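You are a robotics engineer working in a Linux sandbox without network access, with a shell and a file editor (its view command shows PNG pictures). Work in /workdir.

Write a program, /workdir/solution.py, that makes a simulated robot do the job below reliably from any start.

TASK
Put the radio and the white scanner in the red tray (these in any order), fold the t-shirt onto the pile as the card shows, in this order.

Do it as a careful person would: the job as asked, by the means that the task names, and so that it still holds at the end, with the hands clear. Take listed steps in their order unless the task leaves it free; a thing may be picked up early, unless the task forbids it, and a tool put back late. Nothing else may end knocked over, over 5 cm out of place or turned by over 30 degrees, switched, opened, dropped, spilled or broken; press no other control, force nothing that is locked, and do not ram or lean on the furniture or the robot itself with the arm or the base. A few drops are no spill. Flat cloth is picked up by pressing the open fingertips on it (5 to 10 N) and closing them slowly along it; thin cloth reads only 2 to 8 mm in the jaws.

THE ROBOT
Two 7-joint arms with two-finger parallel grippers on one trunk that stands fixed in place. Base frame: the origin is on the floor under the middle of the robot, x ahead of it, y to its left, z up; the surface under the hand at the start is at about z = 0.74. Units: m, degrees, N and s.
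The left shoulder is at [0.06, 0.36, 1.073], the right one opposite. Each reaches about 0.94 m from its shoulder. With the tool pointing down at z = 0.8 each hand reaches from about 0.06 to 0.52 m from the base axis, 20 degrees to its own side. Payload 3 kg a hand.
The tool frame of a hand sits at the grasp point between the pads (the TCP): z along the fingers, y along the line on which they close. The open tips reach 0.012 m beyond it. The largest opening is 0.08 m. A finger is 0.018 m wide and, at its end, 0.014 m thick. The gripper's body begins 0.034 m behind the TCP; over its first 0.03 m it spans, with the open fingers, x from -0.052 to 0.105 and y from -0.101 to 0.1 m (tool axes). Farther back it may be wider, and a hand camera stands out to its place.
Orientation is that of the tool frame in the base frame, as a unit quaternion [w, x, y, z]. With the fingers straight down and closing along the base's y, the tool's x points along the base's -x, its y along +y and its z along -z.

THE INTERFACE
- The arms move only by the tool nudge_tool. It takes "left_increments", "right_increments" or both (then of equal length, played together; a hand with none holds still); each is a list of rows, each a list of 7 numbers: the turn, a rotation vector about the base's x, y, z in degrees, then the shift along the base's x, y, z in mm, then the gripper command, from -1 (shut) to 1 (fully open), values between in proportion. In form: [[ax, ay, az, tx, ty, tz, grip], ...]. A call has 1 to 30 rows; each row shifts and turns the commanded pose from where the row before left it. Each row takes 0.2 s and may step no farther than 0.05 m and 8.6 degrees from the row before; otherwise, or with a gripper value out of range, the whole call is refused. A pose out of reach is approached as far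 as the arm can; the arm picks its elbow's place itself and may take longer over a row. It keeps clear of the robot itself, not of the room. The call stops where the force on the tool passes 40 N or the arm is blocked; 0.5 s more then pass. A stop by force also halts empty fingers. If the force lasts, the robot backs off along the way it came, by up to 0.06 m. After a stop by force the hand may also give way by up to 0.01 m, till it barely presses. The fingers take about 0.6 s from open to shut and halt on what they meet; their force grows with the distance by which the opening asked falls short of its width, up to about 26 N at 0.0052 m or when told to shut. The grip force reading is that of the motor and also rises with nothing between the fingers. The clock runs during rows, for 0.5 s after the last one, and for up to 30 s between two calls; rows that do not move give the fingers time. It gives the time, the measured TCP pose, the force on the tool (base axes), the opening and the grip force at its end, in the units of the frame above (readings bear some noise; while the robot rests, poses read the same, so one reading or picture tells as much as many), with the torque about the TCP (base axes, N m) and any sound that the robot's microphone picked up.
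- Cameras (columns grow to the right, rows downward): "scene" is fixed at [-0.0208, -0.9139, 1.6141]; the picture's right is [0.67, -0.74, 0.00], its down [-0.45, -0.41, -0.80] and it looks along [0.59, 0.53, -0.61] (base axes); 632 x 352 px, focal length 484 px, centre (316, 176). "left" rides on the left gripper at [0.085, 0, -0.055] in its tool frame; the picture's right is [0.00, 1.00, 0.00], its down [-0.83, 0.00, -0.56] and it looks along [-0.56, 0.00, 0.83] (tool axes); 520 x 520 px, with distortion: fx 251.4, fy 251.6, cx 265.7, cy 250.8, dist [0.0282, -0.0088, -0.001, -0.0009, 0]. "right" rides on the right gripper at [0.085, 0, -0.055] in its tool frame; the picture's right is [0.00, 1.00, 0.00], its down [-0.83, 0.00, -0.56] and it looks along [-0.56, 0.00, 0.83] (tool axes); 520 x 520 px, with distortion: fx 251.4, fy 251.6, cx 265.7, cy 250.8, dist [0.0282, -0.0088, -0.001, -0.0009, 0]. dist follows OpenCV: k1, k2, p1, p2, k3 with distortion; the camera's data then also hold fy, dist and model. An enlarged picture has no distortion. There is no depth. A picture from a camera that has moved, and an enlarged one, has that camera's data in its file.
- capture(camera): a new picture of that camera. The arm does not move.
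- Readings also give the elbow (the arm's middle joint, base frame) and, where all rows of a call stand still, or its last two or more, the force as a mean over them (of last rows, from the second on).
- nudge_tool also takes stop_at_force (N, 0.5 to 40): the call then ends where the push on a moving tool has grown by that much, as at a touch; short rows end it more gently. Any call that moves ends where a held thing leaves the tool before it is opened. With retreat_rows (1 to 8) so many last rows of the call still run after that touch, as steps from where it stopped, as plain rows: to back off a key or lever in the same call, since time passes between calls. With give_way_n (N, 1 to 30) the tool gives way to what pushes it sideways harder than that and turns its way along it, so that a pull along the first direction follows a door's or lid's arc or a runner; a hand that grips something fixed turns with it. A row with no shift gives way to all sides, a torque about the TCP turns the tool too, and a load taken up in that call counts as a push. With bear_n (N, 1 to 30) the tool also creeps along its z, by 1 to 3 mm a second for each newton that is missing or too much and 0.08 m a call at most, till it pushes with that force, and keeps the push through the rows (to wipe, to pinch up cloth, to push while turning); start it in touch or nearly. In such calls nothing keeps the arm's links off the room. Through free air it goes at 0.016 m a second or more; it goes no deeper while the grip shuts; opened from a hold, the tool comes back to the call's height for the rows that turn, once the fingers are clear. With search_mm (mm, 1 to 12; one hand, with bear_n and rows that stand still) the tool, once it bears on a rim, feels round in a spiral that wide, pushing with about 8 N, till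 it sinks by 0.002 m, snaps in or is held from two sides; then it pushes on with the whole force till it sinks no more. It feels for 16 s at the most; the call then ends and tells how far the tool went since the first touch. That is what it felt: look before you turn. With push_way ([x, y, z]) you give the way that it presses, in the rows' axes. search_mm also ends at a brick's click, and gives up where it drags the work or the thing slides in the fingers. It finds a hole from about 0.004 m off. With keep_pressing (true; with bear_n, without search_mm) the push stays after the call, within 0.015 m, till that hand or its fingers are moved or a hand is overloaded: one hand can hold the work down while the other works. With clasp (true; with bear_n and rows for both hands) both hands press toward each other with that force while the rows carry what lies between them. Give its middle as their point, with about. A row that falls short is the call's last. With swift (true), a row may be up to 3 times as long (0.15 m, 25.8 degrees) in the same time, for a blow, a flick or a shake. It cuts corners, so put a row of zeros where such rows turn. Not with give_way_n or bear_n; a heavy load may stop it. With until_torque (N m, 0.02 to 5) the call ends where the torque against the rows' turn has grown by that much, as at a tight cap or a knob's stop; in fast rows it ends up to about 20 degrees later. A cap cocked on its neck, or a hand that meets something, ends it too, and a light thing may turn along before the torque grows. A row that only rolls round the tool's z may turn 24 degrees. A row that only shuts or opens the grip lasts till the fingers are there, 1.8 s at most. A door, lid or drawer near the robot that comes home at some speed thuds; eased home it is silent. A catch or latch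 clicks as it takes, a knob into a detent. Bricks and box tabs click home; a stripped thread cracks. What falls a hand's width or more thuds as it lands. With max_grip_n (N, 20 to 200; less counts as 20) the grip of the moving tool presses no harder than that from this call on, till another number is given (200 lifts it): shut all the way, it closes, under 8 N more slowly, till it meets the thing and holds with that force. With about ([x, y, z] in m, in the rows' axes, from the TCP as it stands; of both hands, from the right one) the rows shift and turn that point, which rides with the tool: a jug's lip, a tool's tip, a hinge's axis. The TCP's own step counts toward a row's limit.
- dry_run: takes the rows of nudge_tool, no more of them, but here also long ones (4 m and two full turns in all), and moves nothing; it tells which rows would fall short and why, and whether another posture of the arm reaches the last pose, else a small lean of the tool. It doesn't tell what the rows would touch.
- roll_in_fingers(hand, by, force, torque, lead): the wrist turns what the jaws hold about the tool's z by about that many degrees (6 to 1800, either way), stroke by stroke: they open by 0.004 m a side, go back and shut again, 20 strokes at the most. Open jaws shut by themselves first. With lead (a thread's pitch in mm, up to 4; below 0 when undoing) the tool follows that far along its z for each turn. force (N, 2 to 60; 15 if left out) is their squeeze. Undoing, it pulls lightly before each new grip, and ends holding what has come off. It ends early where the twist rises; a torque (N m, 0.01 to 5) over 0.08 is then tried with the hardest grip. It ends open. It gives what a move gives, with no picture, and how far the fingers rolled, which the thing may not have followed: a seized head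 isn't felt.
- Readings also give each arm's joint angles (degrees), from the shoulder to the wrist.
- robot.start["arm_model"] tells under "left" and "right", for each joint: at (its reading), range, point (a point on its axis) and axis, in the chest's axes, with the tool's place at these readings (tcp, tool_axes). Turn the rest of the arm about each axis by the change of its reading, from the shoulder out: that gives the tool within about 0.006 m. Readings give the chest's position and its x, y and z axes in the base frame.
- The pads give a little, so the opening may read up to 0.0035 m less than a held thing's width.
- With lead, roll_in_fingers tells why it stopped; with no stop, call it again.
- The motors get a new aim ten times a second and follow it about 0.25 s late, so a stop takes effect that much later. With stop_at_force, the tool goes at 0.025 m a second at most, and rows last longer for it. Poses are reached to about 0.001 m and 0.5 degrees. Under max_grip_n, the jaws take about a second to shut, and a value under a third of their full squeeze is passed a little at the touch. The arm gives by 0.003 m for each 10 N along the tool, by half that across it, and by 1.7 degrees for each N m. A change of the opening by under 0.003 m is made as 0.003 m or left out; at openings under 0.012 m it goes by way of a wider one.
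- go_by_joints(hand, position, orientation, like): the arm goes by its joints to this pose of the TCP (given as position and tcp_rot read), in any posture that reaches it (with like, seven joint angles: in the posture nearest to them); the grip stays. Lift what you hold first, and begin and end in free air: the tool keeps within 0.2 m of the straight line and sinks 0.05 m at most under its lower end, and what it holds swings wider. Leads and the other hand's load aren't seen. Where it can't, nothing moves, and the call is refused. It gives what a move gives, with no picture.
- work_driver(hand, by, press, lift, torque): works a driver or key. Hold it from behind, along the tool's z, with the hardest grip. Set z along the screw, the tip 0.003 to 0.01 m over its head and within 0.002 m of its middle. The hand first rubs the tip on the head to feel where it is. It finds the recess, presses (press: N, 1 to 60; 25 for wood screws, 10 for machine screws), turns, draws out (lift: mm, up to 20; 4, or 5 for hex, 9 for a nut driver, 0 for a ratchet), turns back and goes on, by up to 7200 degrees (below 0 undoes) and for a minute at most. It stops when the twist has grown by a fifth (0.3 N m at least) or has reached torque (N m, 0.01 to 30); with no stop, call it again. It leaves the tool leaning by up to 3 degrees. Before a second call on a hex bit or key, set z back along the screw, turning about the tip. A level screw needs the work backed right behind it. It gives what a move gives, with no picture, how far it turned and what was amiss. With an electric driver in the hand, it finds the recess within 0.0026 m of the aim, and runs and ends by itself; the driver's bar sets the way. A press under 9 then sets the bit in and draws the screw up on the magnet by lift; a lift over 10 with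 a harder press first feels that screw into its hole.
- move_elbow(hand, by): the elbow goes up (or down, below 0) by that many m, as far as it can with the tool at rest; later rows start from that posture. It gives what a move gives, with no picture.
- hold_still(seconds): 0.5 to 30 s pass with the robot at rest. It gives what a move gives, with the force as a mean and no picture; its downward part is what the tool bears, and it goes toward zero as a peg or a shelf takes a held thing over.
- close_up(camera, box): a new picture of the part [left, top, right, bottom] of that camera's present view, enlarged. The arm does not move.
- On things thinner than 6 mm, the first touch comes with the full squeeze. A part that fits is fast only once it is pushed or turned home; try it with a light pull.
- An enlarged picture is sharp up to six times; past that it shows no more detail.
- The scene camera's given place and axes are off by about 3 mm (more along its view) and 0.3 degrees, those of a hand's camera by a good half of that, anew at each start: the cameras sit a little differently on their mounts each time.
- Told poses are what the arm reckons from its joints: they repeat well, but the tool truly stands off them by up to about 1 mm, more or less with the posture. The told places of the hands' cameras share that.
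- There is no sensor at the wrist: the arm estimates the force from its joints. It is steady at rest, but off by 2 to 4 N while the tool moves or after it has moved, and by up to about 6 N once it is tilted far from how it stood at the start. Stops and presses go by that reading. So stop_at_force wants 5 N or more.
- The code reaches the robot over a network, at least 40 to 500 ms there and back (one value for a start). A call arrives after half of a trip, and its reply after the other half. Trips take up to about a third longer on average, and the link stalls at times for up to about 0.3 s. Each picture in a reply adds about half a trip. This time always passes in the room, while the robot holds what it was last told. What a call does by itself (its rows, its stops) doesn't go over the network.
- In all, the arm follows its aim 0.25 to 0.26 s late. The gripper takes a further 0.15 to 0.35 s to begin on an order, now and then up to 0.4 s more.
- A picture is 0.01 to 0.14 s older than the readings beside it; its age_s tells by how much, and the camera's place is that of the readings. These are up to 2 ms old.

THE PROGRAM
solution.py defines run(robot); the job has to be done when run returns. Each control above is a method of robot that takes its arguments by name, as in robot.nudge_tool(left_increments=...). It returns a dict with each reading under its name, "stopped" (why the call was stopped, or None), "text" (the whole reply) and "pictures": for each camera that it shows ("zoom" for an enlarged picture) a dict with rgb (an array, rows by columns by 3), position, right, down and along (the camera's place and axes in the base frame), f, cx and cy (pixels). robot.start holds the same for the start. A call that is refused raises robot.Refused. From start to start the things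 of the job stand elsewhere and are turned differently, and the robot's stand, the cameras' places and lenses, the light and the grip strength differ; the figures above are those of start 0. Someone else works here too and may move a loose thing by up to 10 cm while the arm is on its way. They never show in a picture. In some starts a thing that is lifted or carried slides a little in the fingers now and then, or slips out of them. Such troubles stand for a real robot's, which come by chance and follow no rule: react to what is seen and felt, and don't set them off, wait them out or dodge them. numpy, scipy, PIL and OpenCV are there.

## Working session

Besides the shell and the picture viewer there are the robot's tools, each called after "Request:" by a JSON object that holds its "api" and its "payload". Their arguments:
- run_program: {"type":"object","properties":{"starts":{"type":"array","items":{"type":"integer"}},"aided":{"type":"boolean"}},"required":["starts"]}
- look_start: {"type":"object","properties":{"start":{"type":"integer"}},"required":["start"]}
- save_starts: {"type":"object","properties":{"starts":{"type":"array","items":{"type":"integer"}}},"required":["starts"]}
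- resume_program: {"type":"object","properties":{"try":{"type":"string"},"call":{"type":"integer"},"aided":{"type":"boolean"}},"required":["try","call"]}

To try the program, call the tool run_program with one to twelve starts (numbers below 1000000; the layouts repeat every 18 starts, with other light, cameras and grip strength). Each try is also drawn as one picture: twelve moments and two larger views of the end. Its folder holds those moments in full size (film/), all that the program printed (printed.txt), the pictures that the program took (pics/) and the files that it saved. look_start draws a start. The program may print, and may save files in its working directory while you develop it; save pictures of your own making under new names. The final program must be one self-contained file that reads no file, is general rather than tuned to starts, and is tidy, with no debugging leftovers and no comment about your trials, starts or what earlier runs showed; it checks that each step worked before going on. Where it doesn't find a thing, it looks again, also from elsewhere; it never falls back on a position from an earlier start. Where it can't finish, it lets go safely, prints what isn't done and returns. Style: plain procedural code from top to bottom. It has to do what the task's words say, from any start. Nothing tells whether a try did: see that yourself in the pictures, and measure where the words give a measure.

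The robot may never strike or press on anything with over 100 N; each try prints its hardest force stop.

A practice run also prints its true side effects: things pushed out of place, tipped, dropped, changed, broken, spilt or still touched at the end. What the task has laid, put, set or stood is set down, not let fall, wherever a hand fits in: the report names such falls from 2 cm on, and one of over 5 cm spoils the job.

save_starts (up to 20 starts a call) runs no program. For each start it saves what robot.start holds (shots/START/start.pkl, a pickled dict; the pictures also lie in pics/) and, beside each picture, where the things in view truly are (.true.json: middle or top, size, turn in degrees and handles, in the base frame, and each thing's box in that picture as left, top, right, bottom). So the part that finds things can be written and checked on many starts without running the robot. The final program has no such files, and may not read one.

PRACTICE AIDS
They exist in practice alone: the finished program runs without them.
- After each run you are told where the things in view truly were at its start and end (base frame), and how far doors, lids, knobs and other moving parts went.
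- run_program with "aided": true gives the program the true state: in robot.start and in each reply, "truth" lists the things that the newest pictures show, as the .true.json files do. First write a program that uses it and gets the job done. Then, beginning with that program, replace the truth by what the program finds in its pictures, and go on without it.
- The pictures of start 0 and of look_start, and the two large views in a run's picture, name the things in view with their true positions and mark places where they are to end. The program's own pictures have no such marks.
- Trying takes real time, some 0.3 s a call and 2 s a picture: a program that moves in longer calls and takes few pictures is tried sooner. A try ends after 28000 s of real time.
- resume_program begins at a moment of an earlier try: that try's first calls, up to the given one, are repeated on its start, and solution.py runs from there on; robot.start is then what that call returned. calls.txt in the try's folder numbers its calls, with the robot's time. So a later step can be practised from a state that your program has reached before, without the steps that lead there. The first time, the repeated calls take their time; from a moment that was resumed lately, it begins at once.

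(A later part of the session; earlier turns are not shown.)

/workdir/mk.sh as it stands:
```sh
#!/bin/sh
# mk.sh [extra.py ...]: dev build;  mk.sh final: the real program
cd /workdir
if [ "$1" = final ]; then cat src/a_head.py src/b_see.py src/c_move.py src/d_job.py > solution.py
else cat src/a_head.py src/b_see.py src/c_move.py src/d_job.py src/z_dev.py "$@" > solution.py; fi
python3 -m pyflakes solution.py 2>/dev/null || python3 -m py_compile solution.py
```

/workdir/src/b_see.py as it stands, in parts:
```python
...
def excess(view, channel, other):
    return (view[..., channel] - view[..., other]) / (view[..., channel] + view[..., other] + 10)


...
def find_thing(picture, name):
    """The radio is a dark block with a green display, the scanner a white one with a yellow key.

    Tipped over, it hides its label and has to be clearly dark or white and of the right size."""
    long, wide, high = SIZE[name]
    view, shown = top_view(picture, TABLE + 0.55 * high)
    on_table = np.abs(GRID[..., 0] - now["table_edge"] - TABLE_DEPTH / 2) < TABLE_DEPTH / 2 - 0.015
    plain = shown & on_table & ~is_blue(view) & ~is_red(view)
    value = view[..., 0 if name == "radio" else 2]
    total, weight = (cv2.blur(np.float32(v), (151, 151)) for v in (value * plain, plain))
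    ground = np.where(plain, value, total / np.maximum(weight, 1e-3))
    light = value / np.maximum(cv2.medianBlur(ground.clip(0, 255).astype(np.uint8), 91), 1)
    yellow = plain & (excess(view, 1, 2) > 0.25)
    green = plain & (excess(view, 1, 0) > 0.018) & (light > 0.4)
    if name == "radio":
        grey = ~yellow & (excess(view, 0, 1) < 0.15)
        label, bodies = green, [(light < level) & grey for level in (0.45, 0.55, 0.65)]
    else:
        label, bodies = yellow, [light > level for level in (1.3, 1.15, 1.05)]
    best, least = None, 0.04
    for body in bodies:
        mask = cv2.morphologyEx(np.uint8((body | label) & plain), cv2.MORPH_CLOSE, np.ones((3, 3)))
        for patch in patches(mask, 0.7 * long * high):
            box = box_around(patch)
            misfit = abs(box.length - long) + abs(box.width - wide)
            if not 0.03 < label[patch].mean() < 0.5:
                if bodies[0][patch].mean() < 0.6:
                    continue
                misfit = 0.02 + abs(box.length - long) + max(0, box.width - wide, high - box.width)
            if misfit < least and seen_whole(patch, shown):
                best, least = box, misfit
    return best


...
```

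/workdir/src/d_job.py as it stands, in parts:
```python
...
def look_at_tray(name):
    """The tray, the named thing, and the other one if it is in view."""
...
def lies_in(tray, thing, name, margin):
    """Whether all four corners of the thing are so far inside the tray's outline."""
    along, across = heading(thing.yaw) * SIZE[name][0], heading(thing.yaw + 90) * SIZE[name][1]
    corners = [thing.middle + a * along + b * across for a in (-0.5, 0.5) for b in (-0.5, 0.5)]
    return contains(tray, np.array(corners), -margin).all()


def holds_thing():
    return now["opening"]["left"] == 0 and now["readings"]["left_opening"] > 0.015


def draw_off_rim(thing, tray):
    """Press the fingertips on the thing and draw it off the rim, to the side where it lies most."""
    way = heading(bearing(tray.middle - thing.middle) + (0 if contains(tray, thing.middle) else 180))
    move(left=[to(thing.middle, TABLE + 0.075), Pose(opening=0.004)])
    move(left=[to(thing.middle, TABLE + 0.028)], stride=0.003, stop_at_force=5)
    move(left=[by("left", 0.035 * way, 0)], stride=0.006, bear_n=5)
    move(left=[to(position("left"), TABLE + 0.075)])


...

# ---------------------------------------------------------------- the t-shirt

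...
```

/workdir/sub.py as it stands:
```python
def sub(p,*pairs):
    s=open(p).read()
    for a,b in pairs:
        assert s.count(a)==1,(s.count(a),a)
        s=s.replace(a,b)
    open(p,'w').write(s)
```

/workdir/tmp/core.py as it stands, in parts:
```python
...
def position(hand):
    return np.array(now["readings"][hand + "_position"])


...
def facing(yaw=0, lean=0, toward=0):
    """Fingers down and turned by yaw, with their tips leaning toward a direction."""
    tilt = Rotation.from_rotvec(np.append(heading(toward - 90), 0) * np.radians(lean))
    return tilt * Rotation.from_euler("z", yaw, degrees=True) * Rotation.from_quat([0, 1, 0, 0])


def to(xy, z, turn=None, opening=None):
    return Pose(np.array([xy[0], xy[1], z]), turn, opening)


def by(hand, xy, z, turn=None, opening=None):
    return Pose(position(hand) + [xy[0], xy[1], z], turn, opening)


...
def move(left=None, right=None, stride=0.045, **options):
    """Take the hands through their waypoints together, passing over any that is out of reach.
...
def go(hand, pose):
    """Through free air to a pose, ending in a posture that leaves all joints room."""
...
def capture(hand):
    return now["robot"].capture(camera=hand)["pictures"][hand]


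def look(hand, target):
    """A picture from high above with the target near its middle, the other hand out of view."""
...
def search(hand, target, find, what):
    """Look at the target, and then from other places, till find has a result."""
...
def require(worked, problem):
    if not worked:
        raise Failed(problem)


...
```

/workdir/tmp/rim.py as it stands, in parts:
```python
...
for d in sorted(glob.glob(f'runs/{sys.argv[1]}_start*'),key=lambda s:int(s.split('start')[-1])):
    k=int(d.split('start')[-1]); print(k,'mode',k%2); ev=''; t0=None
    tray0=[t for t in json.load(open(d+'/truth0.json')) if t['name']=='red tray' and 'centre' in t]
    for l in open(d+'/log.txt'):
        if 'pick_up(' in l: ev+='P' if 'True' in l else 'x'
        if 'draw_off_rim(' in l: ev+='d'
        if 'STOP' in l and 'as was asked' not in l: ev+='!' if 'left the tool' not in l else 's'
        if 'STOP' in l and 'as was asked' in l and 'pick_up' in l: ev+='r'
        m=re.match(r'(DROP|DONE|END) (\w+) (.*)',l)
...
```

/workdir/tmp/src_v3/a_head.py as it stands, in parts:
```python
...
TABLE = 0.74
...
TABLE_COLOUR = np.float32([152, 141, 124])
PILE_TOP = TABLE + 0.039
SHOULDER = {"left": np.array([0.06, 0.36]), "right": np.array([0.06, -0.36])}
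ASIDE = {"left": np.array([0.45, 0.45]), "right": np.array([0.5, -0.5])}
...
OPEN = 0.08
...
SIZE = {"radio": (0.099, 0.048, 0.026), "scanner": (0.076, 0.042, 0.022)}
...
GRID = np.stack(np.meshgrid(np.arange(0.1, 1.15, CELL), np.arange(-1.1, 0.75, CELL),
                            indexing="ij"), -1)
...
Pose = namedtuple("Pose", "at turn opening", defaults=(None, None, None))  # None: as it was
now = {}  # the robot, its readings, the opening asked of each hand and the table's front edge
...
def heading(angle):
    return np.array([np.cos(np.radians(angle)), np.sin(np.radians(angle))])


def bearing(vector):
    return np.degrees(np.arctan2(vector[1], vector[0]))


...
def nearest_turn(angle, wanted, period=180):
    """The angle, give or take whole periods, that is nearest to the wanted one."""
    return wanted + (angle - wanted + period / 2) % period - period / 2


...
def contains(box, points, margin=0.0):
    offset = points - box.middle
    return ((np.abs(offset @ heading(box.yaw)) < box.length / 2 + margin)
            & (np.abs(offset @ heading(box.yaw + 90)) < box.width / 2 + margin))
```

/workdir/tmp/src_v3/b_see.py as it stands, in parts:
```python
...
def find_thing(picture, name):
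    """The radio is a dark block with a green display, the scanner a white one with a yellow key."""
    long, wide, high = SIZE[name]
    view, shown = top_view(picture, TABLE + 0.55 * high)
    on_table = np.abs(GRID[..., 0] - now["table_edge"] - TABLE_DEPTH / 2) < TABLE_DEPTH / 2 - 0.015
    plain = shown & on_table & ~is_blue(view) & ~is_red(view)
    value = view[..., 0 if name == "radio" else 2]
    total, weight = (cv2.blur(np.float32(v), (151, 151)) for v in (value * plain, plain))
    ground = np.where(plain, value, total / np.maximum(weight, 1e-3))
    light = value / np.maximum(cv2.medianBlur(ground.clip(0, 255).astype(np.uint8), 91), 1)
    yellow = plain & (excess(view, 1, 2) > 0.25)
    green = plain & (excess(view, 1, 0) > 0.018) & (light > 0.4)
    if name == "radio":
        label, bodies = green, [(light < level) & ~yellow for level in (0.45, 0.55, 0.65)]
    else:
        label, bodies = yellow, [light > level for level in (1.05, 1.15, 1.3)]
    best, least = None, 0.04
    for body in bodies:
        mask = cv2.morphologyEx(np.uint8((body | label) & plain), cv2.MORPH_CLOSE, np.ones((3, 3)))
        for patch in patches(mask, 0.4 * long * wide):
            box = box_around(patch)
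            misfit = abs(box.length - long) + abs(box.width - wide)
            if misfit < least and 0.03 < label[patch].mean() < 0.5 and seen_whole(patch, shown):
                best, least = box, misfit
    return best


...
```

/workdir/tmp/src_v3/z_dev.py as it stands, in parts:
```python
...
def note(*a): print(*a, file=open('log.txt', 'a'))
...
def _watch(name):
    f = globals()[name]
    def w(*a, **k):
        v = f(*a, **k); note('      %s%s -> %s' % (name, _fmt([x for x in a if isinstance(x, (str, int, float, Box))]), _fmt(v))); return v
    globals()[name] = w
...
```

```bash
cd /workdir; python3 - <<'EOF'
from sub import sub
sub('src/b_see.py',
('''    Tipped over, it hides its label and has to be clearly dark or white and of the right size."""
''','''    Tipped over, it hides its label; it is then known from high above by its shade and size."""
'''),
('''        grey = ~yellow & (excess(view, 0, 1) < 0.15)
        label, bodies = green, [(light < level) & grey for level in (0.45, 0.55, 0.65)]
''','''        label, bodies = green, [(light < level) & ~yellow for level in (0.45, 0.55, 0.65)]
'''),
('''                if bodies[0][patch].mean() < 0.6:
''','''                if picture["position"][2] < 1.1 or bodies[0][patch].mean() < 0.6:
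'''))
s=open('src/d_job.py').read()
a=s.index('def draw_off_rim'); b=s.index('# ---------------------------------------------------------------- the t-shirt')
s=s[:a]+'''def rim_between_fingers(tray, thing, opening):
    jaws = contains(thing._replace(length=0.03, width=opening + 0.03), GRID)
    return (jaws & contains(tray, GRID, 0.002) & ~contains(tray, GRID, -0.008)).any()


def draw_off_rim(thing, tray):
    """Press the shut fingertips on the thing and draw it farther into the tray or out of it."""
    way = heading(bearing(tray.middle - thing.middle)) * (1 if contains(tray, thing.middle) else -1)
    move(left=[to(thing.middle, TABLE + 0.028)], stride=0.003, stop_at_force=5)
    move(left=[by("left", 0.035 * way, 0)], stride=0.006, bear_n=5)


def pick_up(name, thing, tray):
    """Grip the thing, unless a last look from just above shows that it has been moved.

    Where the rim is in the way the fingers stay above it, and so catch what leans on it."""
    yaw, opening = nearest_turn(thing.yaw, -60), SIZE[name][1] + 0.024
    go("left", to(thing.middle, 0.9, facing(yaw)))
    thing = find_thing(capture("left"), name) or thing
    move(left=[to(thing.middle, TABLE + 0.085, facing(nearest_turn(thing.yaw, yaw)))])
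    seen = find_thing(capture("left"), name) or thing
    if not contains(thing._replace(length=0.06, width=0.024), seen.middle):
        return False
    at_rim = rim_between_fingers(tray, thing, opening)
    z = TRAY_RIM + 0.015 if at_rim else TABLE + 0.017
    if not move(left=[Pose(opening=opening), to(thing.middle, z)], stop_at_force=8):
        move(left=[by("left", [0, 0], 0.003)])
    move(left=[Pose(opening=0)])
    if at_rim and not holds_thing():
        draw_off_rim(thing, tray)
    return holds_thing()


def stow(name):
    """Set one thing down in a free half of the tray, carrying it low in case it slips."""
    for tries_left in range(8, -1, -1):
        tray, thing, other = look_at_tray(name)
        if lies_in(tray, thing, name, 0.009 if tries_left > 3 else 0):
            return tray
        require(tries_left, f"the {name} does not get into the tray")
        if other and contains(tray, other.middle):
            side = (tray.middle - other.middle) @ heading(tray.yaw)
        else:
            side = (thing.middle - tray.middle) @ heading(tray.yaw)
        place = tray.middle + heading(tray.yaw) * np.copysign(0.057, side)
        across = nearest_turn(tray.yaw + 90, -90)
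        out = np.clip((thing.middle - place) @ heading(across), -0.135, 0.135) * heading(across)
        if pick_up(name, thing, tray):
            z = position("left")[2] + 0.043  # it crosses the rim end first, away from the corners
            move(left=[to(position("left"), z), to(place + out, z, facing(across)), to(place, z)])
            move(left=[Pose()])
        if holds_thing():
            move(left=[to(position("left"), TABLE + 0.021)], stop_at_force=8)
        move(left=[Pose(opening=max(now["readings"]["left_opening"], SIZE[name][1] + 0.014))])
        move(left=[to(position("left"), 0.83), to(position("left"), 0.92, opening=OPEN)])


'''+s[b:]
open('src/d_job.py','w').write(s)
sub('src/a_head.py',('PILE_TOP = TABLE + 0.039\n','TRAY_RIM = TABLE + 0.03\nPILE_TOP = TABLE + 0.039\n'))
sub('src/d_job.py',('''    if at_rim and not holds_thing():
        draw_off_rim(thing, tray)
''','''    if at_rim and not holds_thing():
        draw_off_rim(thing, tray)
        move(left=[by("left", [0, 0], 0.03)])
'''))
EOF
cat > tmp/x_rim.py <<'EOF'

for _n in ('pick_up', 'draw_off_rim', 'rim_between_fingers'): _watch(_n)
def _truth(tag):
    T = {t['name']: [t.get('centre') or t.get('top'), t.get('yaw'), t.get('tilt')] for t in capture2().get('truth', []) if 'shirt' not in t['name']}
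    note(tag, _json.dumps(T))
def capture2():
    look('left', [now['table_edge'] + 0.26, 0.2]); return now['robot'].capture(camera='left')
def main(robot):
    now.update(robot=robot, readings=robot.start, opening={"left": OPEN, "right": OPEN})
    now["table_edge"] = search("left", [0.5, 0.2], find_table_edge, "the table's edge")
    rng = np.random.default_rng(K)
    try:
        for name in (['radio', 'scanner'] if K // 2 % 2 else ['scanner', 'radio']):
            stow(name)
            for trial in range(4):
                for _ in range(3):
                    tray, thing, other = look_at_tray(name)
                    if pick_up(name, thing, tray): break
                    move(left=[Pose(opening=OPEN), to(position('left'), 0.92)])
                else: note('SKIP'); continue
                a, b = heading(tray.yaw), heading(tray.yaw + 90)
                s = np.sign((thing.middle - tray.middle) @ a)
                off = rng.uniform(-0.04, 0.045); yaw = rng.choice([rng.uniform(-150, 30), 0, -90]) + rng.normal(0, 5)
                if K % 2: at, yaw = tray.middle + s * a * rng.normal(0.057, 0.005) - b * (0.075 + off), rng.normal(-90, 8)
                elif rng.random() < 0.65: at = tray.middle + s * a * rng.uniform(0.03, 0.12) - b * (0.075 + off)
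                else: at = tray.middle + s * a * (0.12 + off) + b * rng.uniform(-0.075, 0.03)
                z = position('left')[2] + 0.04
                move(left=[to(position('left'), z), to(at, z, facing(yaw))])
                move(left=[Pose(opening=OPEN)]); move(left=[to(position('left'), 0.92)])
                _truth('DROP %s' % name)
                stow(name); _truth('DONE %s' % name)
    except Failed as e:
        note('FAILED', e); _truth('END x')
EOF
./mk.sh tmp/x_rim.py
python3 - <<'EOF'
from sub import sub
sub('/workdir/tmp/rim.py',("        if 'draw_off_rim(' in l: ev+='d'\n","        if 'draw_off_rim(' in l: ev+='d'\n        if 'rim_between' in l and l.strip().endswith('True'): ev+='h'\n"),("print(k,'mode',k%2)","print(k,'path' if k%2 else 'harsh')"),("ev+='P' if 'True' in l else 'x'","ev+='P ' if 'True' in l else 'x '"),("%-12s","%-16s"))
EOF
```

```text
(no output)
```

Request:
{"api": "run_program", "payload": {"starts": [1310,1311,1312,1313,1314,1315,1316,1317], "aided": true}}

```text
start 1310: the program ran to its end; ended at 559 s after 383 calls; force stops 7, the hardest at 40 N; side effects: none; picture: runs/044_start1310/film.png
truly, at the start (base frame, m): radio middle [0.384, 0.106, 0.753], turned 24.0 degrees; red tray top [0.47, 0.37, 0.744], turned -90.0 degrees; white scanner middle [0.628, 0.19, 0.751], turned 46.0 degrees; blue t-shirt middle [0.527, -0.193, 0.762], its own corners (two of the hem, then the upper outer ends) [[0.492, -0.268, 0.743], [0.312, -0.144, 0.742], [0.671, 0.074, 0.748], [0.437, -0.331, 0.741]], the middle of its top edge [0.731, -0.235, 0.742], 37% lying open; red tray middle [0.47, 0.37, 0.755], turned -90.0 degrees
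truly, at the end (base frame, m): radio middle [0.409, 0.359, 0.768], turned -91.0 degrees; red tray top [0.465, 0.37, 0.744], turned -91.0 degrees; white scanner middle [0.636, 0.351, 0.751], turned 90.0 degrees; blue t-shirt middle [0.527, -0.193, 0.762], its own corners (two of the hem, then the upper outer ends) [[0.492, -0.268, 0.743], [0.312, -0.144, 0.742], [0.671, 0.074, 0.748], [0.437, -0.331, 0.741]], the middle of its top edge [0.731, -0.235, 0.742], 37% lying open; folded blue t-shirt middle [0.454, -0.533, 0.769], turned -90.0 degrees; folded blue t-shirt middle [0.471, -0.53, 0.749], turned -93.0 degrees

start 1311: the program ran to its end; ended at 459 s after 292 calls; force stops 0; side effects: none; picture: runs/044_start1311/film.png
truly, at the start (base frame, m): radio middle [0.434, 0.164, 0.753], turned 150.0 degrees; red tray top [0.52, 0.42, 0.744], turned -90.0 degrees; white scanner middle [0.615, 0.234, 0.751], turned 113.0 degrees; blue t-shirt middle [0.576, -0.134, 0.762], its own corners (two of the hem, then the upper outer ends) [[0.548, -0.212, 0.743], [0.357, -0.106, 0.742], [0.693, 0.146, 0.748], [0.5, -0.28, 0.741]], the middle of its top edge [0.783, -0.156, 0.742], 37% lying open; red tray middle [0.52, 0.42, 0.755], turned -90.0 degrees
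truly, at the end (base frame, m): radio middle [0.488, 0.434, 0.757], turned 102.0 degrees; red tray top [0.52, 0.42, 0.744], turned -90.0 degrees; white scanner middle [0.586, 0.418, 0.755], turned 84.0 degrees; blue t-shirt middle [0.576, -0.134, 0.762], its own corners (two of the hem, then the upper outer ends) [[0.548, -0.212, 0.743], [0.357, -0.106, 0.742], [0.693, 0.146, 0.748], [0.5, -0.28, 0.741]], the middle of its top edge [0.783, -0.156, 0.742], 37% lying open; folded blue t-shirt middle [0.506, -0.551, 0.769], turned -90.0 degrees; folded blue t-shirt middle [0.523, -0.548, 0.749], turned -93.0 degrees

start 1312: the program ran to its end; ended at 524 s after 320 calls; force stops 8, the hardest at 40 N; side effects: radio was let fall 4 cm into its place; picture: runs/044_start1312/film.png
truly, at the start (base frame, m): radio middle [0.327, 0.173, 0.753], turned 33.0 degrees; red tray top [0.47, 0.37, 0.744], turned -90.0 degrees; white scanner middle [0.56, 0.154, 0.751], turned -111.0 degrees; blue t-shirt middle [0.464, -0.185, 0.762], its own corners (two of the hem, then the upper outer ends) [[0.422, -0.257, 0.743], [0.254, -0.119, 0.742], [0.628, 0.07, 0.748], [0.363, -0.315, 0.741]], the middle of its top edge [0.663, -0.243, 0.742], 37% lying open; red tray middle [0.47, 0.37, 0.755], turned -90.0 degrees
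truly, at the end (base frame, m): radio middle [0.566, 0.258, 0.753], turned 179.0 degrees; red tray top [0.471, 0.37, 0.744], turned -90.0 degrees; white scanner middle [0.415, 0.37, 0.755], turned -90.0 degrees; blue t-shirt middle [0.464, -0.185, 0.762], its own corners (two of the hem, then the upper outer ends) [[0.422, -0.257, 0.743], [0.254, -0.119, 0.742], [0.628, 0.07, 0.748], [0.363, -0.315, 0.741]], the middle of its top edge [0.663, -0.243, 0.742], 37% lying open; folded blue t-shirt middle [0.463, -0.632, 0.769], turned -92.0 degrees; folded blue t-shirt middle [0.479, -0.632, 0.749], turned -95.0 degrees

start 1313: the program ran to its end; ended at 421 s after 286 calls; force stops 0; side effects: none; picture: runs/044_start1313/film.png
truly, at the start (base frame, m): radio middle [0.634, 0.167, 0.753], turned 61.0 degrees; red tray top [0.57, 0.37, 0.744], turned -90.0 degrees; white scanner middle [0.734, 0.227, 0.751], turned 96.0 degrees; blue t-shirt middle [0.577, -0.194, 0.762], its own corners (two of the hem, then the upper outer ends) [[0.54, -0.269, 0.743], [0.363, -0.142, 0.742], [0.724, 0.071, 0.748], [0.484, -0.33, 0.741]], the middle of its top edge [0.779, -0.239, 0.742], 37% lying open; red tray middle [0.57, 0.37, 0.755], turned -90.0 degrees
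truly, at the end (base frame, m): radio middle [0.51, 0.372, 0.757], turned 91.0 degrees; red tray top [0.57, 0.37, 0.744], turned -90.0 degrees; white scanner middle [0.625, 0.381, 0.755], turned 90.0 degrees; blue t-shirt middle [0.577, -0.194, 0.762], its own corners (two of the hem, then the upper outer ends) [[0.54, -0.269, 0.743], [0.363, -0.142, 0.742], [0.724, 0.071, 0.748], [0.484, -0.33, 0.741]], the middle of its top edge [0.779, -0.239, 0.742], 37% lying open; folded blue t-shirt middle [0.554, -0.611, 0.769], turned -82.0 degrees; folded blue t-shirt middle [0.568, -0.597, 0.749], turned -85.0 degrees

start 1314: the program ran to its end; ended at 840 s after 462 calls; force stops 7, the hardest at 40 N; side effects: none; picture: runs/044_start1314/film.png
truly, at the start (base frame, m): radio middle [0.536, 0.11, 0.753], turned 100.0 degrees; red tray top [0.52, 0.37, 0.744], turned -90.0 degrees; white scanner middle [0.646, 0.198, 0.751], turned 91.0 degrees; blue t-shirt middle [0.598, -0.207, 0.762], its own corners (two of the hem, then the upper outer ends) [[0.565, -0.283, 0.743], [0.381, -0.166, 0.742], [0.73, 0.066, 0.748], [0.513, -0.348, 0.741]], the middle of its top edge [0.802, -0.24, 0.742], 37% lying open; red tray middle [0.52, 0.37, 0.755], turned -90.0 degrees
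truly, at the end (base frame, m): radio middle [0.575, 0.37, 0.768], turned 90.0 degrees; red tray top [0.52, 0.37, 0.744], turned -90.0 degrees; white scanner middle [0.461, 0.362, 0.765], turned 90.0 degrees; blue t-shirt middle [0.598, -0.207, 0.762], its own corners (two of the hem, then the upper outer ends) [[0.565, -0.283, 0.743], [0.381, -0.166, 0.742], [0.73, 0.066, 0.748], [0.513, -0.348, 0.741]], the middle of its top edge [0.802, -0.24, 0.742], 37% lying open; folded blue t-shirt middle [0.5, -0.624, 0.769], turned -90.0 degrees; folded blue t-shirt middle [0.517, -0.62, 0.749], turned -93.0 degrees

start 1315: the program ran to its end; ended at 464 s after 318 calls; force stops 0; side effects: none; picture: runs/044_start1315/film.png
truly, at the start (base frame, m): radio middle [0.487, 0.168, 0.753], turned -1.0 degrees; red tray top [0.52, 0.37, 0.744], turned -90.0 degrees; white scanner middle [0.767, 0.151, 0.751], turned 19.0 degrees; blue t-shirt middle [0.506, -0.213, 0.762], its own corners (two of the hem, then the upper outer ends) [[0.475, -0.29, 0.743], [0.289, -0.177, 0.742], [0.633, 0.063, 0.748], [0.424, -0.356, 0.741]], the middle of its top edge [0.712, -0.242, 0.742], 37% lying open; red tray middle [0.52, 0.37, 0.755], turned -90.0 degrees
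truly, at the end (base frame, m): radio middle [0.46, 0.362, 0.757], turned -88.0 degrees; red tray top [0.52, 0.37, 0.744], turned -90.0 degrees; white scanner middle [0.574, 0.371, 0.755], turned -89.0 degrees; blue t-shirt middle [0.506, -0.213, 0.762], its own corners (two of the hem, then the upper outer ends) [[0.475, -0.29, 0.743], [0.289, -0.177, 0.742], [0.633, 0.063, 0.748], [0.424, -0.356, 0.741]], the middle of its top edge [0.712, -0.242, 0.742], 37% lying open; folded blue t-shirt middle [0.519, -0.554, 0.769], turned -85.0 degrees; folded blue t-shirt middle [0.534, -0.544, 0.749], turned -88.0 degrees

start 1316: the program ran to its end; ended at 503 s after 329 calls; force stops 0; side effects: none; picture: runs/044_start1316/film.png
truly, at the start (base frame, m): radio middle [0.3, 0.021, 0.753], turned -95.0 degrees; red tray top [0.47, 0.22, 0.744], turned -90.0 degrees; white scanner middle [0.396, -0.018, 0.751], turned -47.0 degrees; blue t-shirt middle [0.565, -0.345, 0.762], its own corners (two of the hem, then the upper outer ends) [[0.54, -0.424, 0.743], [0.345, -0.327, 0.742], [0.668, -0.06, 0.748], [0.495, -0.494, 0.741]], the middle of its top edge [0.772, -0.357, 0.742], 37% lying open; red tray middle [0.47, 0.22, 0.755], turned -90.0 degrees; folded blue t-shirt middle [0.442, -0.741, 0.769], turned -89.0 degrees; folded blue t-shirt middle [0.459, -0.735, 0.749], turned -91.0 degrees
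truly, at the end (base frame, m): radio middle [0.525, 0.226, 0.768], turned -90.0 degrees; red tray top [0.47, 0.22, 0.744], turned -90.0 degrees; white scanner middle [0.42, 0.212, 0.755], turned -109.0 degrees; blue t-shirt middle [0.565, -0.345, 0.762], its own corners (two of the hem, then the upper outer ends) [[0.54, -0.424, 0.743], [0.345, -0.327, 0.742], [0.668, -0.06, 0.748], [0.495, -0.494, 0.741]], the middle of its top edge [0.772, -0.357, 0.742], 37% lying open

start 1317: the program ran to its end; ended at 465 s after 360 calls; force stops 0; side effects: none; picture: runs/044_start1317/film.png
truly, at the start (base frame, m): radio middle [0.556, -0.043, 0.753], turned -142.0 degrees; red tray top [0.67, 0.27, 0.744], turned -90.0 degrees; white scanner middle [0.706, 0.06, 0.751], turned -19.0 degrees; blue t-shirt middle [0.7, -0.306, 0.762], its own corners (two of the hem, then the upper outer ends) [[0.667, -0.382, 0.743], [0.484, -0.265, 0.742], [0.834, -0.034, 0.748], [0.615, -0.447, 0.741]], the middle of its top edge [0.905, -0.34, 0.742], 37% lying open; red tray middle [0.67, 0.27, 0.755], turned -90.0 degrees
truly, at the end (base frame, m): radio middle [0.614, 0.277, 0.757], turned -87.0 degrees; red tray top [0.67, 0.27, 0.744], turned -90.0 degrees; white scanner middle [0.729, 0.285, 0.755], turned -89.0 degrees; blue t-shirt middle [0.7, -0.306, 0.762], its own corners (two of the hem, then the upper outer ends) [[0.667, -0.382, 0.743], [0.484, -0.265, 0.742], [0.834, -0.034, 0.748], [0.615, -0.447, 0.741]], the middle of its top edge [0.905, -0.34, 0.742], 37% lying open
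```

```bash
cd /workdir; python3 tmp/rim.py 044 2>&1 | cut -c1-170; grep -h "STOP" runs/044_start131[024]/log.txt | grep -v "as was asked" | cut -c1-170 | head -12
```

```text
1310 harsh
   radio   [-60, -26] z768 y9 t90         hP               -> [-58, -8] z768 y-90 t90    tray ([0, 0], 0.0)
   radio   [-90, -38] z784 y-112 t84      hP               -> [-53, -13] z768 y-88 t90   tray ([-3, 0], -1.0)
   radio   [-85, -103] z780 y-83 t87      hP               -> [-59, -20] z768 y-91 t90   tray ([-3, -1], -1.0)
   radio   [-100, -30] z779 y-93 t90      hP               -> [-57, -10] z768 y-91 t90   tray ([-5, -1], -1.0)
   scanner [137, -14] z771 y179 t35       P                -> [56, -4] z755 y89 t0       tray ([-5, -1], -1.0)
   scanner [54, -144] z751 y-168 t180     P                -> [55, -4] z755 y89 t180     tray ([-5, -1], -1.0)
   scanner [63, 21] z755 y172 t180                         -> [63, 21] z755 y172 t180    tray ([-5, -1], -1.0)
     FAILED the scanner does not get into the tray h!dx h!dx h!dx h!dx hdx h!dx h!dx h!dx 
   scanner [143, -18] z761 y89 t145       {'radio': [[0.409, 0.359, 0.768], -91.0, 90], 'red tray': [[0.465, 0.37, 0.744], -91.0, None], 'white scanner': [[0.636, 0.351, 
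1311 path
   radio   [-64, -94] z775 y89 t28        rP               -> [-55, 6] z757 y90 t0       tray ([0, 0], 0.0)
   radio   [-34, -90] z776 y90 t30        rP               -> [-56, 8] z757 y90 t0       tray ([0, 0], 0.0)
   radio   [-64, -27] z767 y90 t22        hP               -> [-55, 12] z757 y90 t0      tray ([0, 0], 0.0)
   radio   [-55, -101] z773 y110 t23      P hdx            -> [-32, 13] z757 y102 t0     tray ([0, 0], 0.0)
   scanner [52, -32] z768 y111 t22        hP               -> [62, 11] z755 y89 t0       tray ([0, 0], 0.0)
   scanner [73, -96] z770 y90 t33         P                -> [57, 13] z755 y91 t0       tray ([0, 0], 0.0)
   scanner [54, -38] z769 y90 t22         P                -> [57, 1] z755 y101 t0       tray ([0, 0], 0.0)
   scanner [66, -2] z755 y84 t0                            -> [66, -2] z755 y84 t0       tray ([0, 0], 0.0)
1312 harsh
   scanner [77, 8] z765 y-100 t90                          -> [77, 8] z765 y-100 t90     tray ([0, 0], 0.0)
   scanner [33, -13] z765 y-90 t90                         -> [33, -13] z765 y-90 t90    tray ([0, 0], 0.0)
   scanner [-168, -69] z751 y-103 t180    rP               -> [-57, 0] z755 y-90 t180    tray ([1, 0], 0.0)
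   scanner [-75, -23] z768 y-36 t162      hP               -> [-56, 0] z755 y-90 t180    tray ([1, 0], 0.0)
   radio   [88, -59] z783 y79 t0          hP rP            -> [56, 7] z757 y90 t0        tray ([1, 0], 0.0)
     FAILED the radio does not get into the tray h!dx h!dx h!dx h!dx h!dx h!dx h!dx h!dx 
   radio   [88, -106] z753 y179 t0        {'radio': [[0.566, 0.258, 0.753], 179.0, 0], 'red tray': [[0.471, 0.37, 0.744], -90.0, None], 'white scanner': [[0.415, 0.37, 0.
1313 path
   scanner [42, -32] z768 y97 t21         P                -> [53, 8] z755 y92 t0        tray ([0, 0], 0.0)
   scanner [45, -32] z768 y107 t20        hP               -> [53, 17] z755 y90 t0       tray ([0, 0], 0.0)
   scanner [55, -30] z755 y90 t0                           -> [55, -30] z755 y90 t0      tray ([0, 0], 0.0)
   scanner [63, -98] z769 y90 t31         P                -> [55, 10] z755 y90 t0       tray ([0, 0], 0.0)
   radio   [-49, -95] z774 y90 t28        P                -> [-60, 5] z757 y90 t0       tray ([0, 0], 0.0)
   radio   [-61, -13] z757 y86 t0         P                -> [-62, 12] z757 y104 t0     tray ([0, 0], 0.0)
   radio   [-66, -15] z757 y75 t0         hdx              -> [-34, -5] z757 y75 t0      tray ([0, 0], 0.0)
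   radio   [-58, -85] z779 y90 t34        rP               -> [-60, 2] z757 y91 t0       tray ([0, 0], 0.0)
1314 harsh
   radio   [106, -81] z782 y90 t40        hP               -> [55, 5] z757 y86 t0        tray ([0, 0], 0.0)
   radio   [34, -98] z774 y83 t26         rP               -> [53, 10] z757 y96 t0       tray ([0, 0], 0.0)
   radio   [73, -102] z773 y94 t25        x x x x x h!dx rP  -> [54, -1] z757 y91 t0       tray ([0, 0], 0.0)
   radio   [85, -101] z764 y176 t90       hP               -> [55, 0] z768 y90 t90       tray ([0, 0], 0.0)
   scanner [-71, -41] z755 y179 t0        hdx              -> [-42, -23] z755 y179 t0    tray ([0, 0], 0.0)
   scanner [-147, -72] z751 y93 t0        hdx h!dx hdx P   -> [-60, 1] z755 y90 t0       tray ([0, 0], 0.0)
   scanner [-72, -113] z751 y175 t0       h!dx h!dx h!dx h!dx h!dx P  -> [-58, -2] z755 y90 t0      tray ([0, 0], 0.0)
   scanner [-48, -45] z765 y166 t90       hP               -> [-59, -8] z765 y90 t90     tray ([0, 0], 0.0)
1315 path
   radio   [-70, -111] z766 y-81 t27      P                -> [-62, -10] z757 y-82 t0    tray ([0, 0], 0.0)
   radio   [-59, -116] z765 y-76 t28      P                -> [-59, -14] z757 y-82 t0    tray ([0, 0], 0.0)
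   radio   [-54, -32] z766 y-104 t11      P sP             -> [-59, -1] z757 y-91 t0     tray ([0, 0], 0.0)
   radio   [-55, -48] z775 y-102 t21      rP               -> [-61, -8] z757 y-88 t0     tray ([0, 0], 0.0)
   scanner [50, -33] z768 y-100 t21       P                -> [49, 3] z755 y-93 t0       tray ([0, 0], 0.0)
   scanner [63, -104] z768 y-87 t28       P                -> [53, 6] z755 y-90 t0       tray ([0, 0], 0.0)
   scanner [69, -102] z768 y-90 t28       P                -> [55, 5] z755 y-90 t0       tray ([0, 0], 0.0)
   scanner [51, -110] z767 y-106 t27      P                -> [54, 1] z755 y-89 t0       tray ([0, 0], 0.0)
1316 harsh
   scanner [-51, -105] z761 y2 t90        hP               -> [-56, -3] z765 y-90 t90    tray ([0, 0], 0.0)
   scanner [-104, -116] z761 y-116 t90    P                -> [-58, 9] z765 y-91 t90     tray ([0, 0], 0.0)
   scanner [-77, -17] z778 y-13 t90       hP               -> [-58, -5] z765 y-89 t90    tray ([0, 0], 0.0)
   scanner [-81, -21] z755 y-109 t0       hdx              -> [-50, -8] z755 y-109 t0    tray ([0, 0], 0.0)
   radio   [88, -23] z773 y0 t20          hP P             -> [58, 5] z757 y-89 t0       tray ([0, 0], 0.0)
   radio   [83, -18] z774 y-19 t21        hP P             -> [58, 4] z757 y-90 t0       tray ([0, 0], 0.0)
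   radio   [84, -47] z777 y-43 t23        hP               -> [57, 6] z757 y-90 t0       tray ([0, 0], 0.0)
   radio   [101, -117] z764 y-3 t90       hP               -> [55, 6] z768 y-90 t90      tray ([0, 0], 0.0)
1317 path
   scanner [51, -88] z773 y-90 t41        x x x hrdx P     -> [58, 7] z755 y-90 t0       tray ([0, 0], 0.0)
   scanner [46, -106] z767 y-93 t27       P                -> [59, 5] z755 y-90 t0       tray ([0, 0], 0.0)
   scanner [46, -27] z767 y-58 t20        x x x x hP       -> [59, 7] z755 y-90 t0       tray ([0, 0], 0.0)
   scanner [37, -36] z769 y-64 t20        hP               -> [59, 15] z755 y-89 t0      tray ([0, 0], 0.0)
   radio   [-53, -1] z757 y-88 t0                          -> [-53, -1] z757 y-88 t0     tray ([0, 0], 0.0)
   radio   [-34, -41] z774 y-106 t22      hP P             -> [-55, 2] z757 y-89 t0      tray ([0, 0], 0.0)
   radio   [-52, -36] z767 y-98 t12       hP               -> [-54, 11] z757 y-90 t0     tray ([0, 0], 0.0)
   radio   [-44, -28] z766 y-88 t10       P                -> [-56, 7] z757 y-87 t0      tray ([0, 0], 0.0)
283 main:960/draw_off_rim:497    t=422/417 l [0.625 0.352 0.774] F[-0.3, 0.4, 2.5] o0.0000 STOP stopped in row 5 (left hand): the force on the tool passed its limit at 40
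296 main:960/draw_off_rim:497    t=440/430 l [0.635 0.35  0.774] F[0.2, -1.2, 1.8] o0.0099 STOP stopped in row 3 (left hand): the force on the tool passed its limit at 40
309 main:960/draw_off_rim:497    t=458/444 l [0.633 0.35  0.774] F[1.6, -2.2, 0.6] o0.0046 STOP stopped in row 3 (left hand): the force on the tool passed its limit at 40
322 main:960/draw_off_rim:497    t=476/458 l [0.63  0.35  0.775] F[0.1, -0.5, 0.9] o0.0000 STOP stopped in row 2 (left hand): the force on the tool passed its limit at 40
348 main:960/draw_off_rim:497    t=513/487 l [0.634 0.35  0.774] F[0.3, -0.1, 0.2] o0.0099 STOP stopped in row 2 (left hand): the force on the tool passed its limit at 40
361 main:960/draw_off_rim:497    t=531/503 l [0.639 0.349 0.774] F[0.5, -0.8, -0.2] o0.0002 STOP stopped in row 3 (left hand): the force on the tool passed its limit at 4
374 main:960/draw_off_rim:497    t=550/518 l [0.642 0.349 0.774] F[0.1, -0.2, 0.9] o0.0000 STOP stopped in row 3 (left hand): the force on the tool passed its limit at 40
220 main:960/draw_off_rim:497    t=370/328 l [0.565 0.269 0.779] F[2.4, -0.1, 1.3] o0.0094 STOP stopped in row 3 (left hand): the force on the tool passed its limit at 40
233 main:960/draw_off_rim:497    t=391/341 l [0.57  0.265 0.779] F[2.2, 0.5, 1.1] o0.0000 STOP stopped in row 3 (left hand): the force on the tool passed its limit at 40 
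246 main:960/draw_off_rim:497    t=412/355 l [0.573 0.263 0.779] F[1.4, 0.4, 1.3] o0.0000 STOP stopped in row 4 (left hand): the force on the tool passed its limit at 40 
259 main:960/draw_off_rim:497    t=433/369 l [0.569 0.264 0.779] F[1.8, -0.1, 0.4] o0.0101 STOP stopped in row 3 (left hand): the force on the tool passed its limit at 40
272 main:960/draw_off_rim:497    t=453/384 l [0.571 0.262 0.779] F[2.6, 0.6, 0.5] o0.0101 STOP stopped in row 3 (left hand): the force on the tool passed its limit at 40 
```

```bash
cd /workdir; cat > tmp/x_drag.py <<'EOF'

def tr(name):
    look('left', [now['table_edge'] + 0.26, 0.2]); T = now['robot'].capture(camera='left')['truth']
    t = [t for t in T if name in t['name']][0]; return np.array(t['centre'][:2]), t['yaw']
def main(robot):
    now.update(robot=robot, readings=robot.start, opening={"left": OPEN, "right": OPEN})
    now["table_edge"] = search("left", [0.5, 0.2], find_table_edge, "the table's edge")
    for name in SIZE:
        for i, (pre, turn, op) in enumerate(((0, 0, 0), (0.001, 0, 0), (0, 90, 0.02), (0.001, 90, 0.02))):
            c, y = tr(name); y = nearest_turn(y, -60); way = heading(y + 90) * (-1) ** i
            go('left', to(c, 0.86, facing(nearest_turn(y + turn, -60))))
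            move(left=[to(c, 0.79, opening=op), Pose()]); move(left=[Pose()])
            move(left=[to(c, TABLE + 0.028)], stride=0.003, stop_at_force=5)
            z0 = position('left')[2]
            move(left=[by('left', [0, 0], -pre), by('left', 0.03 * way, -pre)], stride=0.004, **({} if K % 2 else dict(stop_at_force=25)))
            s = now['readings']['stopped']; F = now['readings']['left_wrist_force']
            move(left=[by('left', [0, 0], 0.08, opening=OPEN)])
            c2, y2 = tr(name)
            note('DRAG', name, pre, turn, op, 'z0 %.4f' % z0, F, 'moved %.0f' % ((c2 - c) @ way * 1000), 'turned %.0f' % (nearest_turn(y2, y) - y), (s or '')[:70])
EOF
./mk.sh tmp/x_drag.py
```

```text
(no output)
```

Request:
{"api": "run_program", "payload": {"starts": [1310,1311], "aided": true}}

```text
start 1310: the program ran to its end; ended at 123 s after 100 calls; force stops 2, the hardest at 40 N; side effects: none; picture: runs/045_start1310/film.png
truly, at the start (base frame, m): radio middle [0.384, 0.106, 0.753], turned 24.0 degrees; red tray top [0.47, 0.37, 0.744], turned -90.0 degrees; white scanner middle [0.628, 0.19, 0.751], turned 46.0 degrees; blue t-shirt middle [0.527, -0.193, 0.762], its own corners (two of the hem, then the upper outer ends) [[0.492, -0.268, 0.743], [0.312, -0.144, 0.742], [0.671, 0.074, 0.748], [0.437, -0.331, 0.741]], the middle of its top edge [0.731, -0.235, 0.742], 37% lying open; red tray middle [0.47, 0.37, 0.755], turned -90.0 degrees
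truly, at the end (base frame, m): radio middle [0.384, 0.106, 0.753], turned 24.0 degrees; red tray top [0.47, 0.37, 0.744], turned -90.0 degrees; white scanner middle [0.616, 0.202, 0.751], turned 48.0 degrees; blue t-shirt middle [0.527, -0.193, 0.762], its own corners (two of the hem, then the upper outer ends) [[0.492, -0.268, 0.743], [0.312, -0.144, 0.742], [0.671, 0.074, 0.748], [0.437, -0.331, 0.741]], the middle of its top edge [0.731, -0.235, 0.742], 37% lying open; folded blue t-shirt middle [0.454, -0.533, 0.769], turned -90.0 degrees; folded blue t-shirt middle [0.471, -0.53, 0.749], turned -93.0 degrees

start 1311: the program ran to its end; ended at 148 s after 100 calls; force stops 2, the hardest at 40 N; side effects: none; picture: runs/045_start1311/film.png
truly, at the start (base frame, m): radio middle [0.434, 0.164, 0.753], turned 150.0 degrees; red tray top [0.52, 0.42, 0.744], turned -90.0 degrees; white scanner middle [0.615, 0.234, 0.751], turned 113.0 degrees; blue t-shirt middle [0.576, -0.134, 0.762], its own corners (two of the hem, then the upper outer ends) [[0.548, -0.212, 0.743], [0.357, -0.106, 0.742], [0.693, 0.146, 0.748], [0.5, -0.28, 0.741]], the middle of its top edge [0.783, -0.156, 0.742], 37% lying open; red tray middle [0.52, 0.42, 0.755], turned -90.0 degrees
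truly, at the end (base frame, m): radio middle [0.431, 0.159, 0.753], turned 152.0 degrees; red tray top [0.52, 0.42, 0.744], turned -90.0 degrees; white scanner middle [0.601, 0.227, 0.751], turned 114.0 degrees; blue t-shirt middle [0.576, -0.134, 0.762], its own corners (two of the hem, then the upper outer ends) [[0.548, -0.212, 0.743], [0.357, -0.106, 0.742], [0.693, 0.146, 0.748], [0.5, -0.28, 0.741]], the middle of its top edge [0.783, -0.156, 0.742], 37% lying open; folded blue t-shirt middle [0.506, -0.551, 0.769], turned -90.0 degrees; folded blue t-shirt middle [0.523, -0.548, 0.749], turned -93.0 degrees
```

```bash
cd /workdir; grep -h DRAG runs/045_start*/log.txt
```

```text
DRAG radio 0 0 0 z0 0.7781 [0.6, -1.0, -0.6] moved 0 turned 0 
DRAG radio 0.001 0 0 z0 0.7781 [1.4, -1.8, 0.0] moved 0 turned 0 stopped in row 6 (left hand): the force on the tool passed its limit a
DRAG radio 0 90 0.02 z0 0.7783 [2.1, 0.3, 0.0] moved 0 turned 0 
DRAG radio 0.001 90 0.02 z0 0.7781 [1.0, -0.3, 2.4] moved 0 turned 0 stopped in row 4 (left hand): the force on the tool passed its limit a
DRAG scanner 0 0 0 z0 0.7743 [0.1, -0.9, -0.6] moved 1 turned 0 
DRAG scanner 0.001 0 0 z0 0.7742 [2.0, -4.1, 2.4] moved 12 turned 0 
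DRAG scanner 0 90 0.02 z0 0.7743 [0.1, 0.6, 0.9] moved 1 turned 0 
DRAG scanner 0.001 90 0.02 z0 0.7745 [2.6, -2.3, 7.0] moved 6 turned 2 
DRAG radio 0 0 0 z0 0.7782 [-0.9, -0.8, -0.3] moved 0 turned 0 
DRAG radio 0.001 0 0 z0 0.7783 [-2.4, -2.2, 8.3] moved 4 turned 0 stopped in row 7 (left hand): the force on the tool passed its limit a
DRAG radio 0 90 0.02 z0 0.7778 [-1.2, -1.6, 0.8] moved 0 turned 0 
DRAG radio 0.001 90 0.02 z0 0.7781 [2.1, -1.1, 1.1] moved 1 turned 2 stopped in row 5 (left hand): the force on the tool passed its limit a
DRAG scanner 0 0 0 z0 0.7740 [-1.4, -1.9, 0.9] moved 0 turned 0 
DRAG scanner 0.001 0 0 z0 0.7742 [1.0, 0.4, 5.4] moved 9 turned 0 
DRAG scanner 0 90 0.02 z0 0.7742 [-1.6, -0.4, -0.3] moved 1 turned 0 
DRAG scanner 0.001 90 0.02 z0 0.7740 [1.3, 2.8, 8.0] moved 8 turned 1 
```

```bash
cd /workdir; python3 - <<'EOF'
from sub import sub
s=open('src/d_job.py').read()
a=s.index('def draw_off_rim'); b=s.index('def pick_up')
s=s[:a]+'''def sweep_off_wall(thing, tray):
    """Run the shut fingertips along the outside of the tray, to push the thing away from it."""
    offset = thing.middle - tray.middle
    gap, yaw = max((offset @ heading(tray.yaw + side) - size / 2, tray.yaw + side)
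                   for side, size in zip((0, 90, 180, 270), (tray.length, tray.width) * 2))
    out, along = heading(yaw), heading(yaw + 90) * np.copysign(1, offset @ heading(yaw + 90))
    start = thing.middle + (0.015 - gap) * out - 0.078 * along
    move(left=[by("left", [0, 0], 0.02), to(start, TABLE + 0.065, facing(nearest_turn(yaw, -60)))])
    if move(left=[to(start, TABLE + 0.019)], stop_at_force=8):
        move(left=[to(start + 0.09 * along + 0.012 * out, TABLE + 0.019)], stop_at_force=12)
    move(left=[to(position("left") - np.append(0.005 * along, 0), TABLE + 0.065)])


'''+s[b:]
open('src/d_job.py','w').write(s)
sub('src/d_job.py',
('''    if at_rim and not holds_thing():
        draw_off_rim(thing, tray)
        move(left=[by("left", [0, 0], 0.03)])
''','''    if at_rim and not holds_thing() and not contains(tray, thing.middle):
        sweep_off_wall(thing, tray)
'''),
('''    seen = find_thing(capture("left"), name) or thing
    if not contains(thing._replace(length=0.06, width=0.024), seen.middle):
        return False
''','''    seen = find_thing(capture("left"), name) or thing
    if not contains(thing._replace(length=0.08, width=0.036), seen.middle):
        return False
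'''),
('''    for tries_left in range(8, -1, -1):
        tray, thing, other = look_at_tray(name)
        if lies_in(tray, thing, name, 0.009 if tries_left > 3 else 0):
''','''    misses = 0
    for tries_left in range(10, -1, -1):
        tray, thing, other = look_at_tray(name)
        if lies_in(tray, thing, name, max(0.009 - 0.006 * misses, -0.005)):
'''),
('''        if pick_up(name, thing, tray):
            z =''','''        misses += 1  # what the fingers miss above the rim lies flat, and may stay by the wall
        if pick_up(name, thing, tray):
            misses = 0
            z ='''))
sub('tmp/x_rim.py',("'draw_off_rim'","'sweep_off_wall'"),
("""                if K % 2: at, yaw""","""                if K % 4 == 3:
                    long, wide, _h = SIZE[name]; rel = rng.choice([0, rng.uniform(-45, 45)]); ext = wide / 2 * abs(heading(rel)[0]) + long / 2 * abs(heading(rel)[1]) + rng.uniform(0.004, 0.02)
                    if rng.random() < 0.7: at, yaw = tray.middle + a * rng.uniform(-0.11, 0.11) - b * (0.075 + ext), rel
                    else: at, yaw = tray.middle + s * a * (0.12 + ext) + b * rng.uniform(-0.06, 0.03), rel - 90
                elif K % 2: at, yaw"""))
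sub('tmp/rim.py',("'draw_off_rim('","'sweep_off_wall('"),("'path' if k%2 else","'wall' if k%4==3 else 'path' if k%2 else"))
EOF
./mk.sh tmp/x_rim.py
```

```text
(no output)
```

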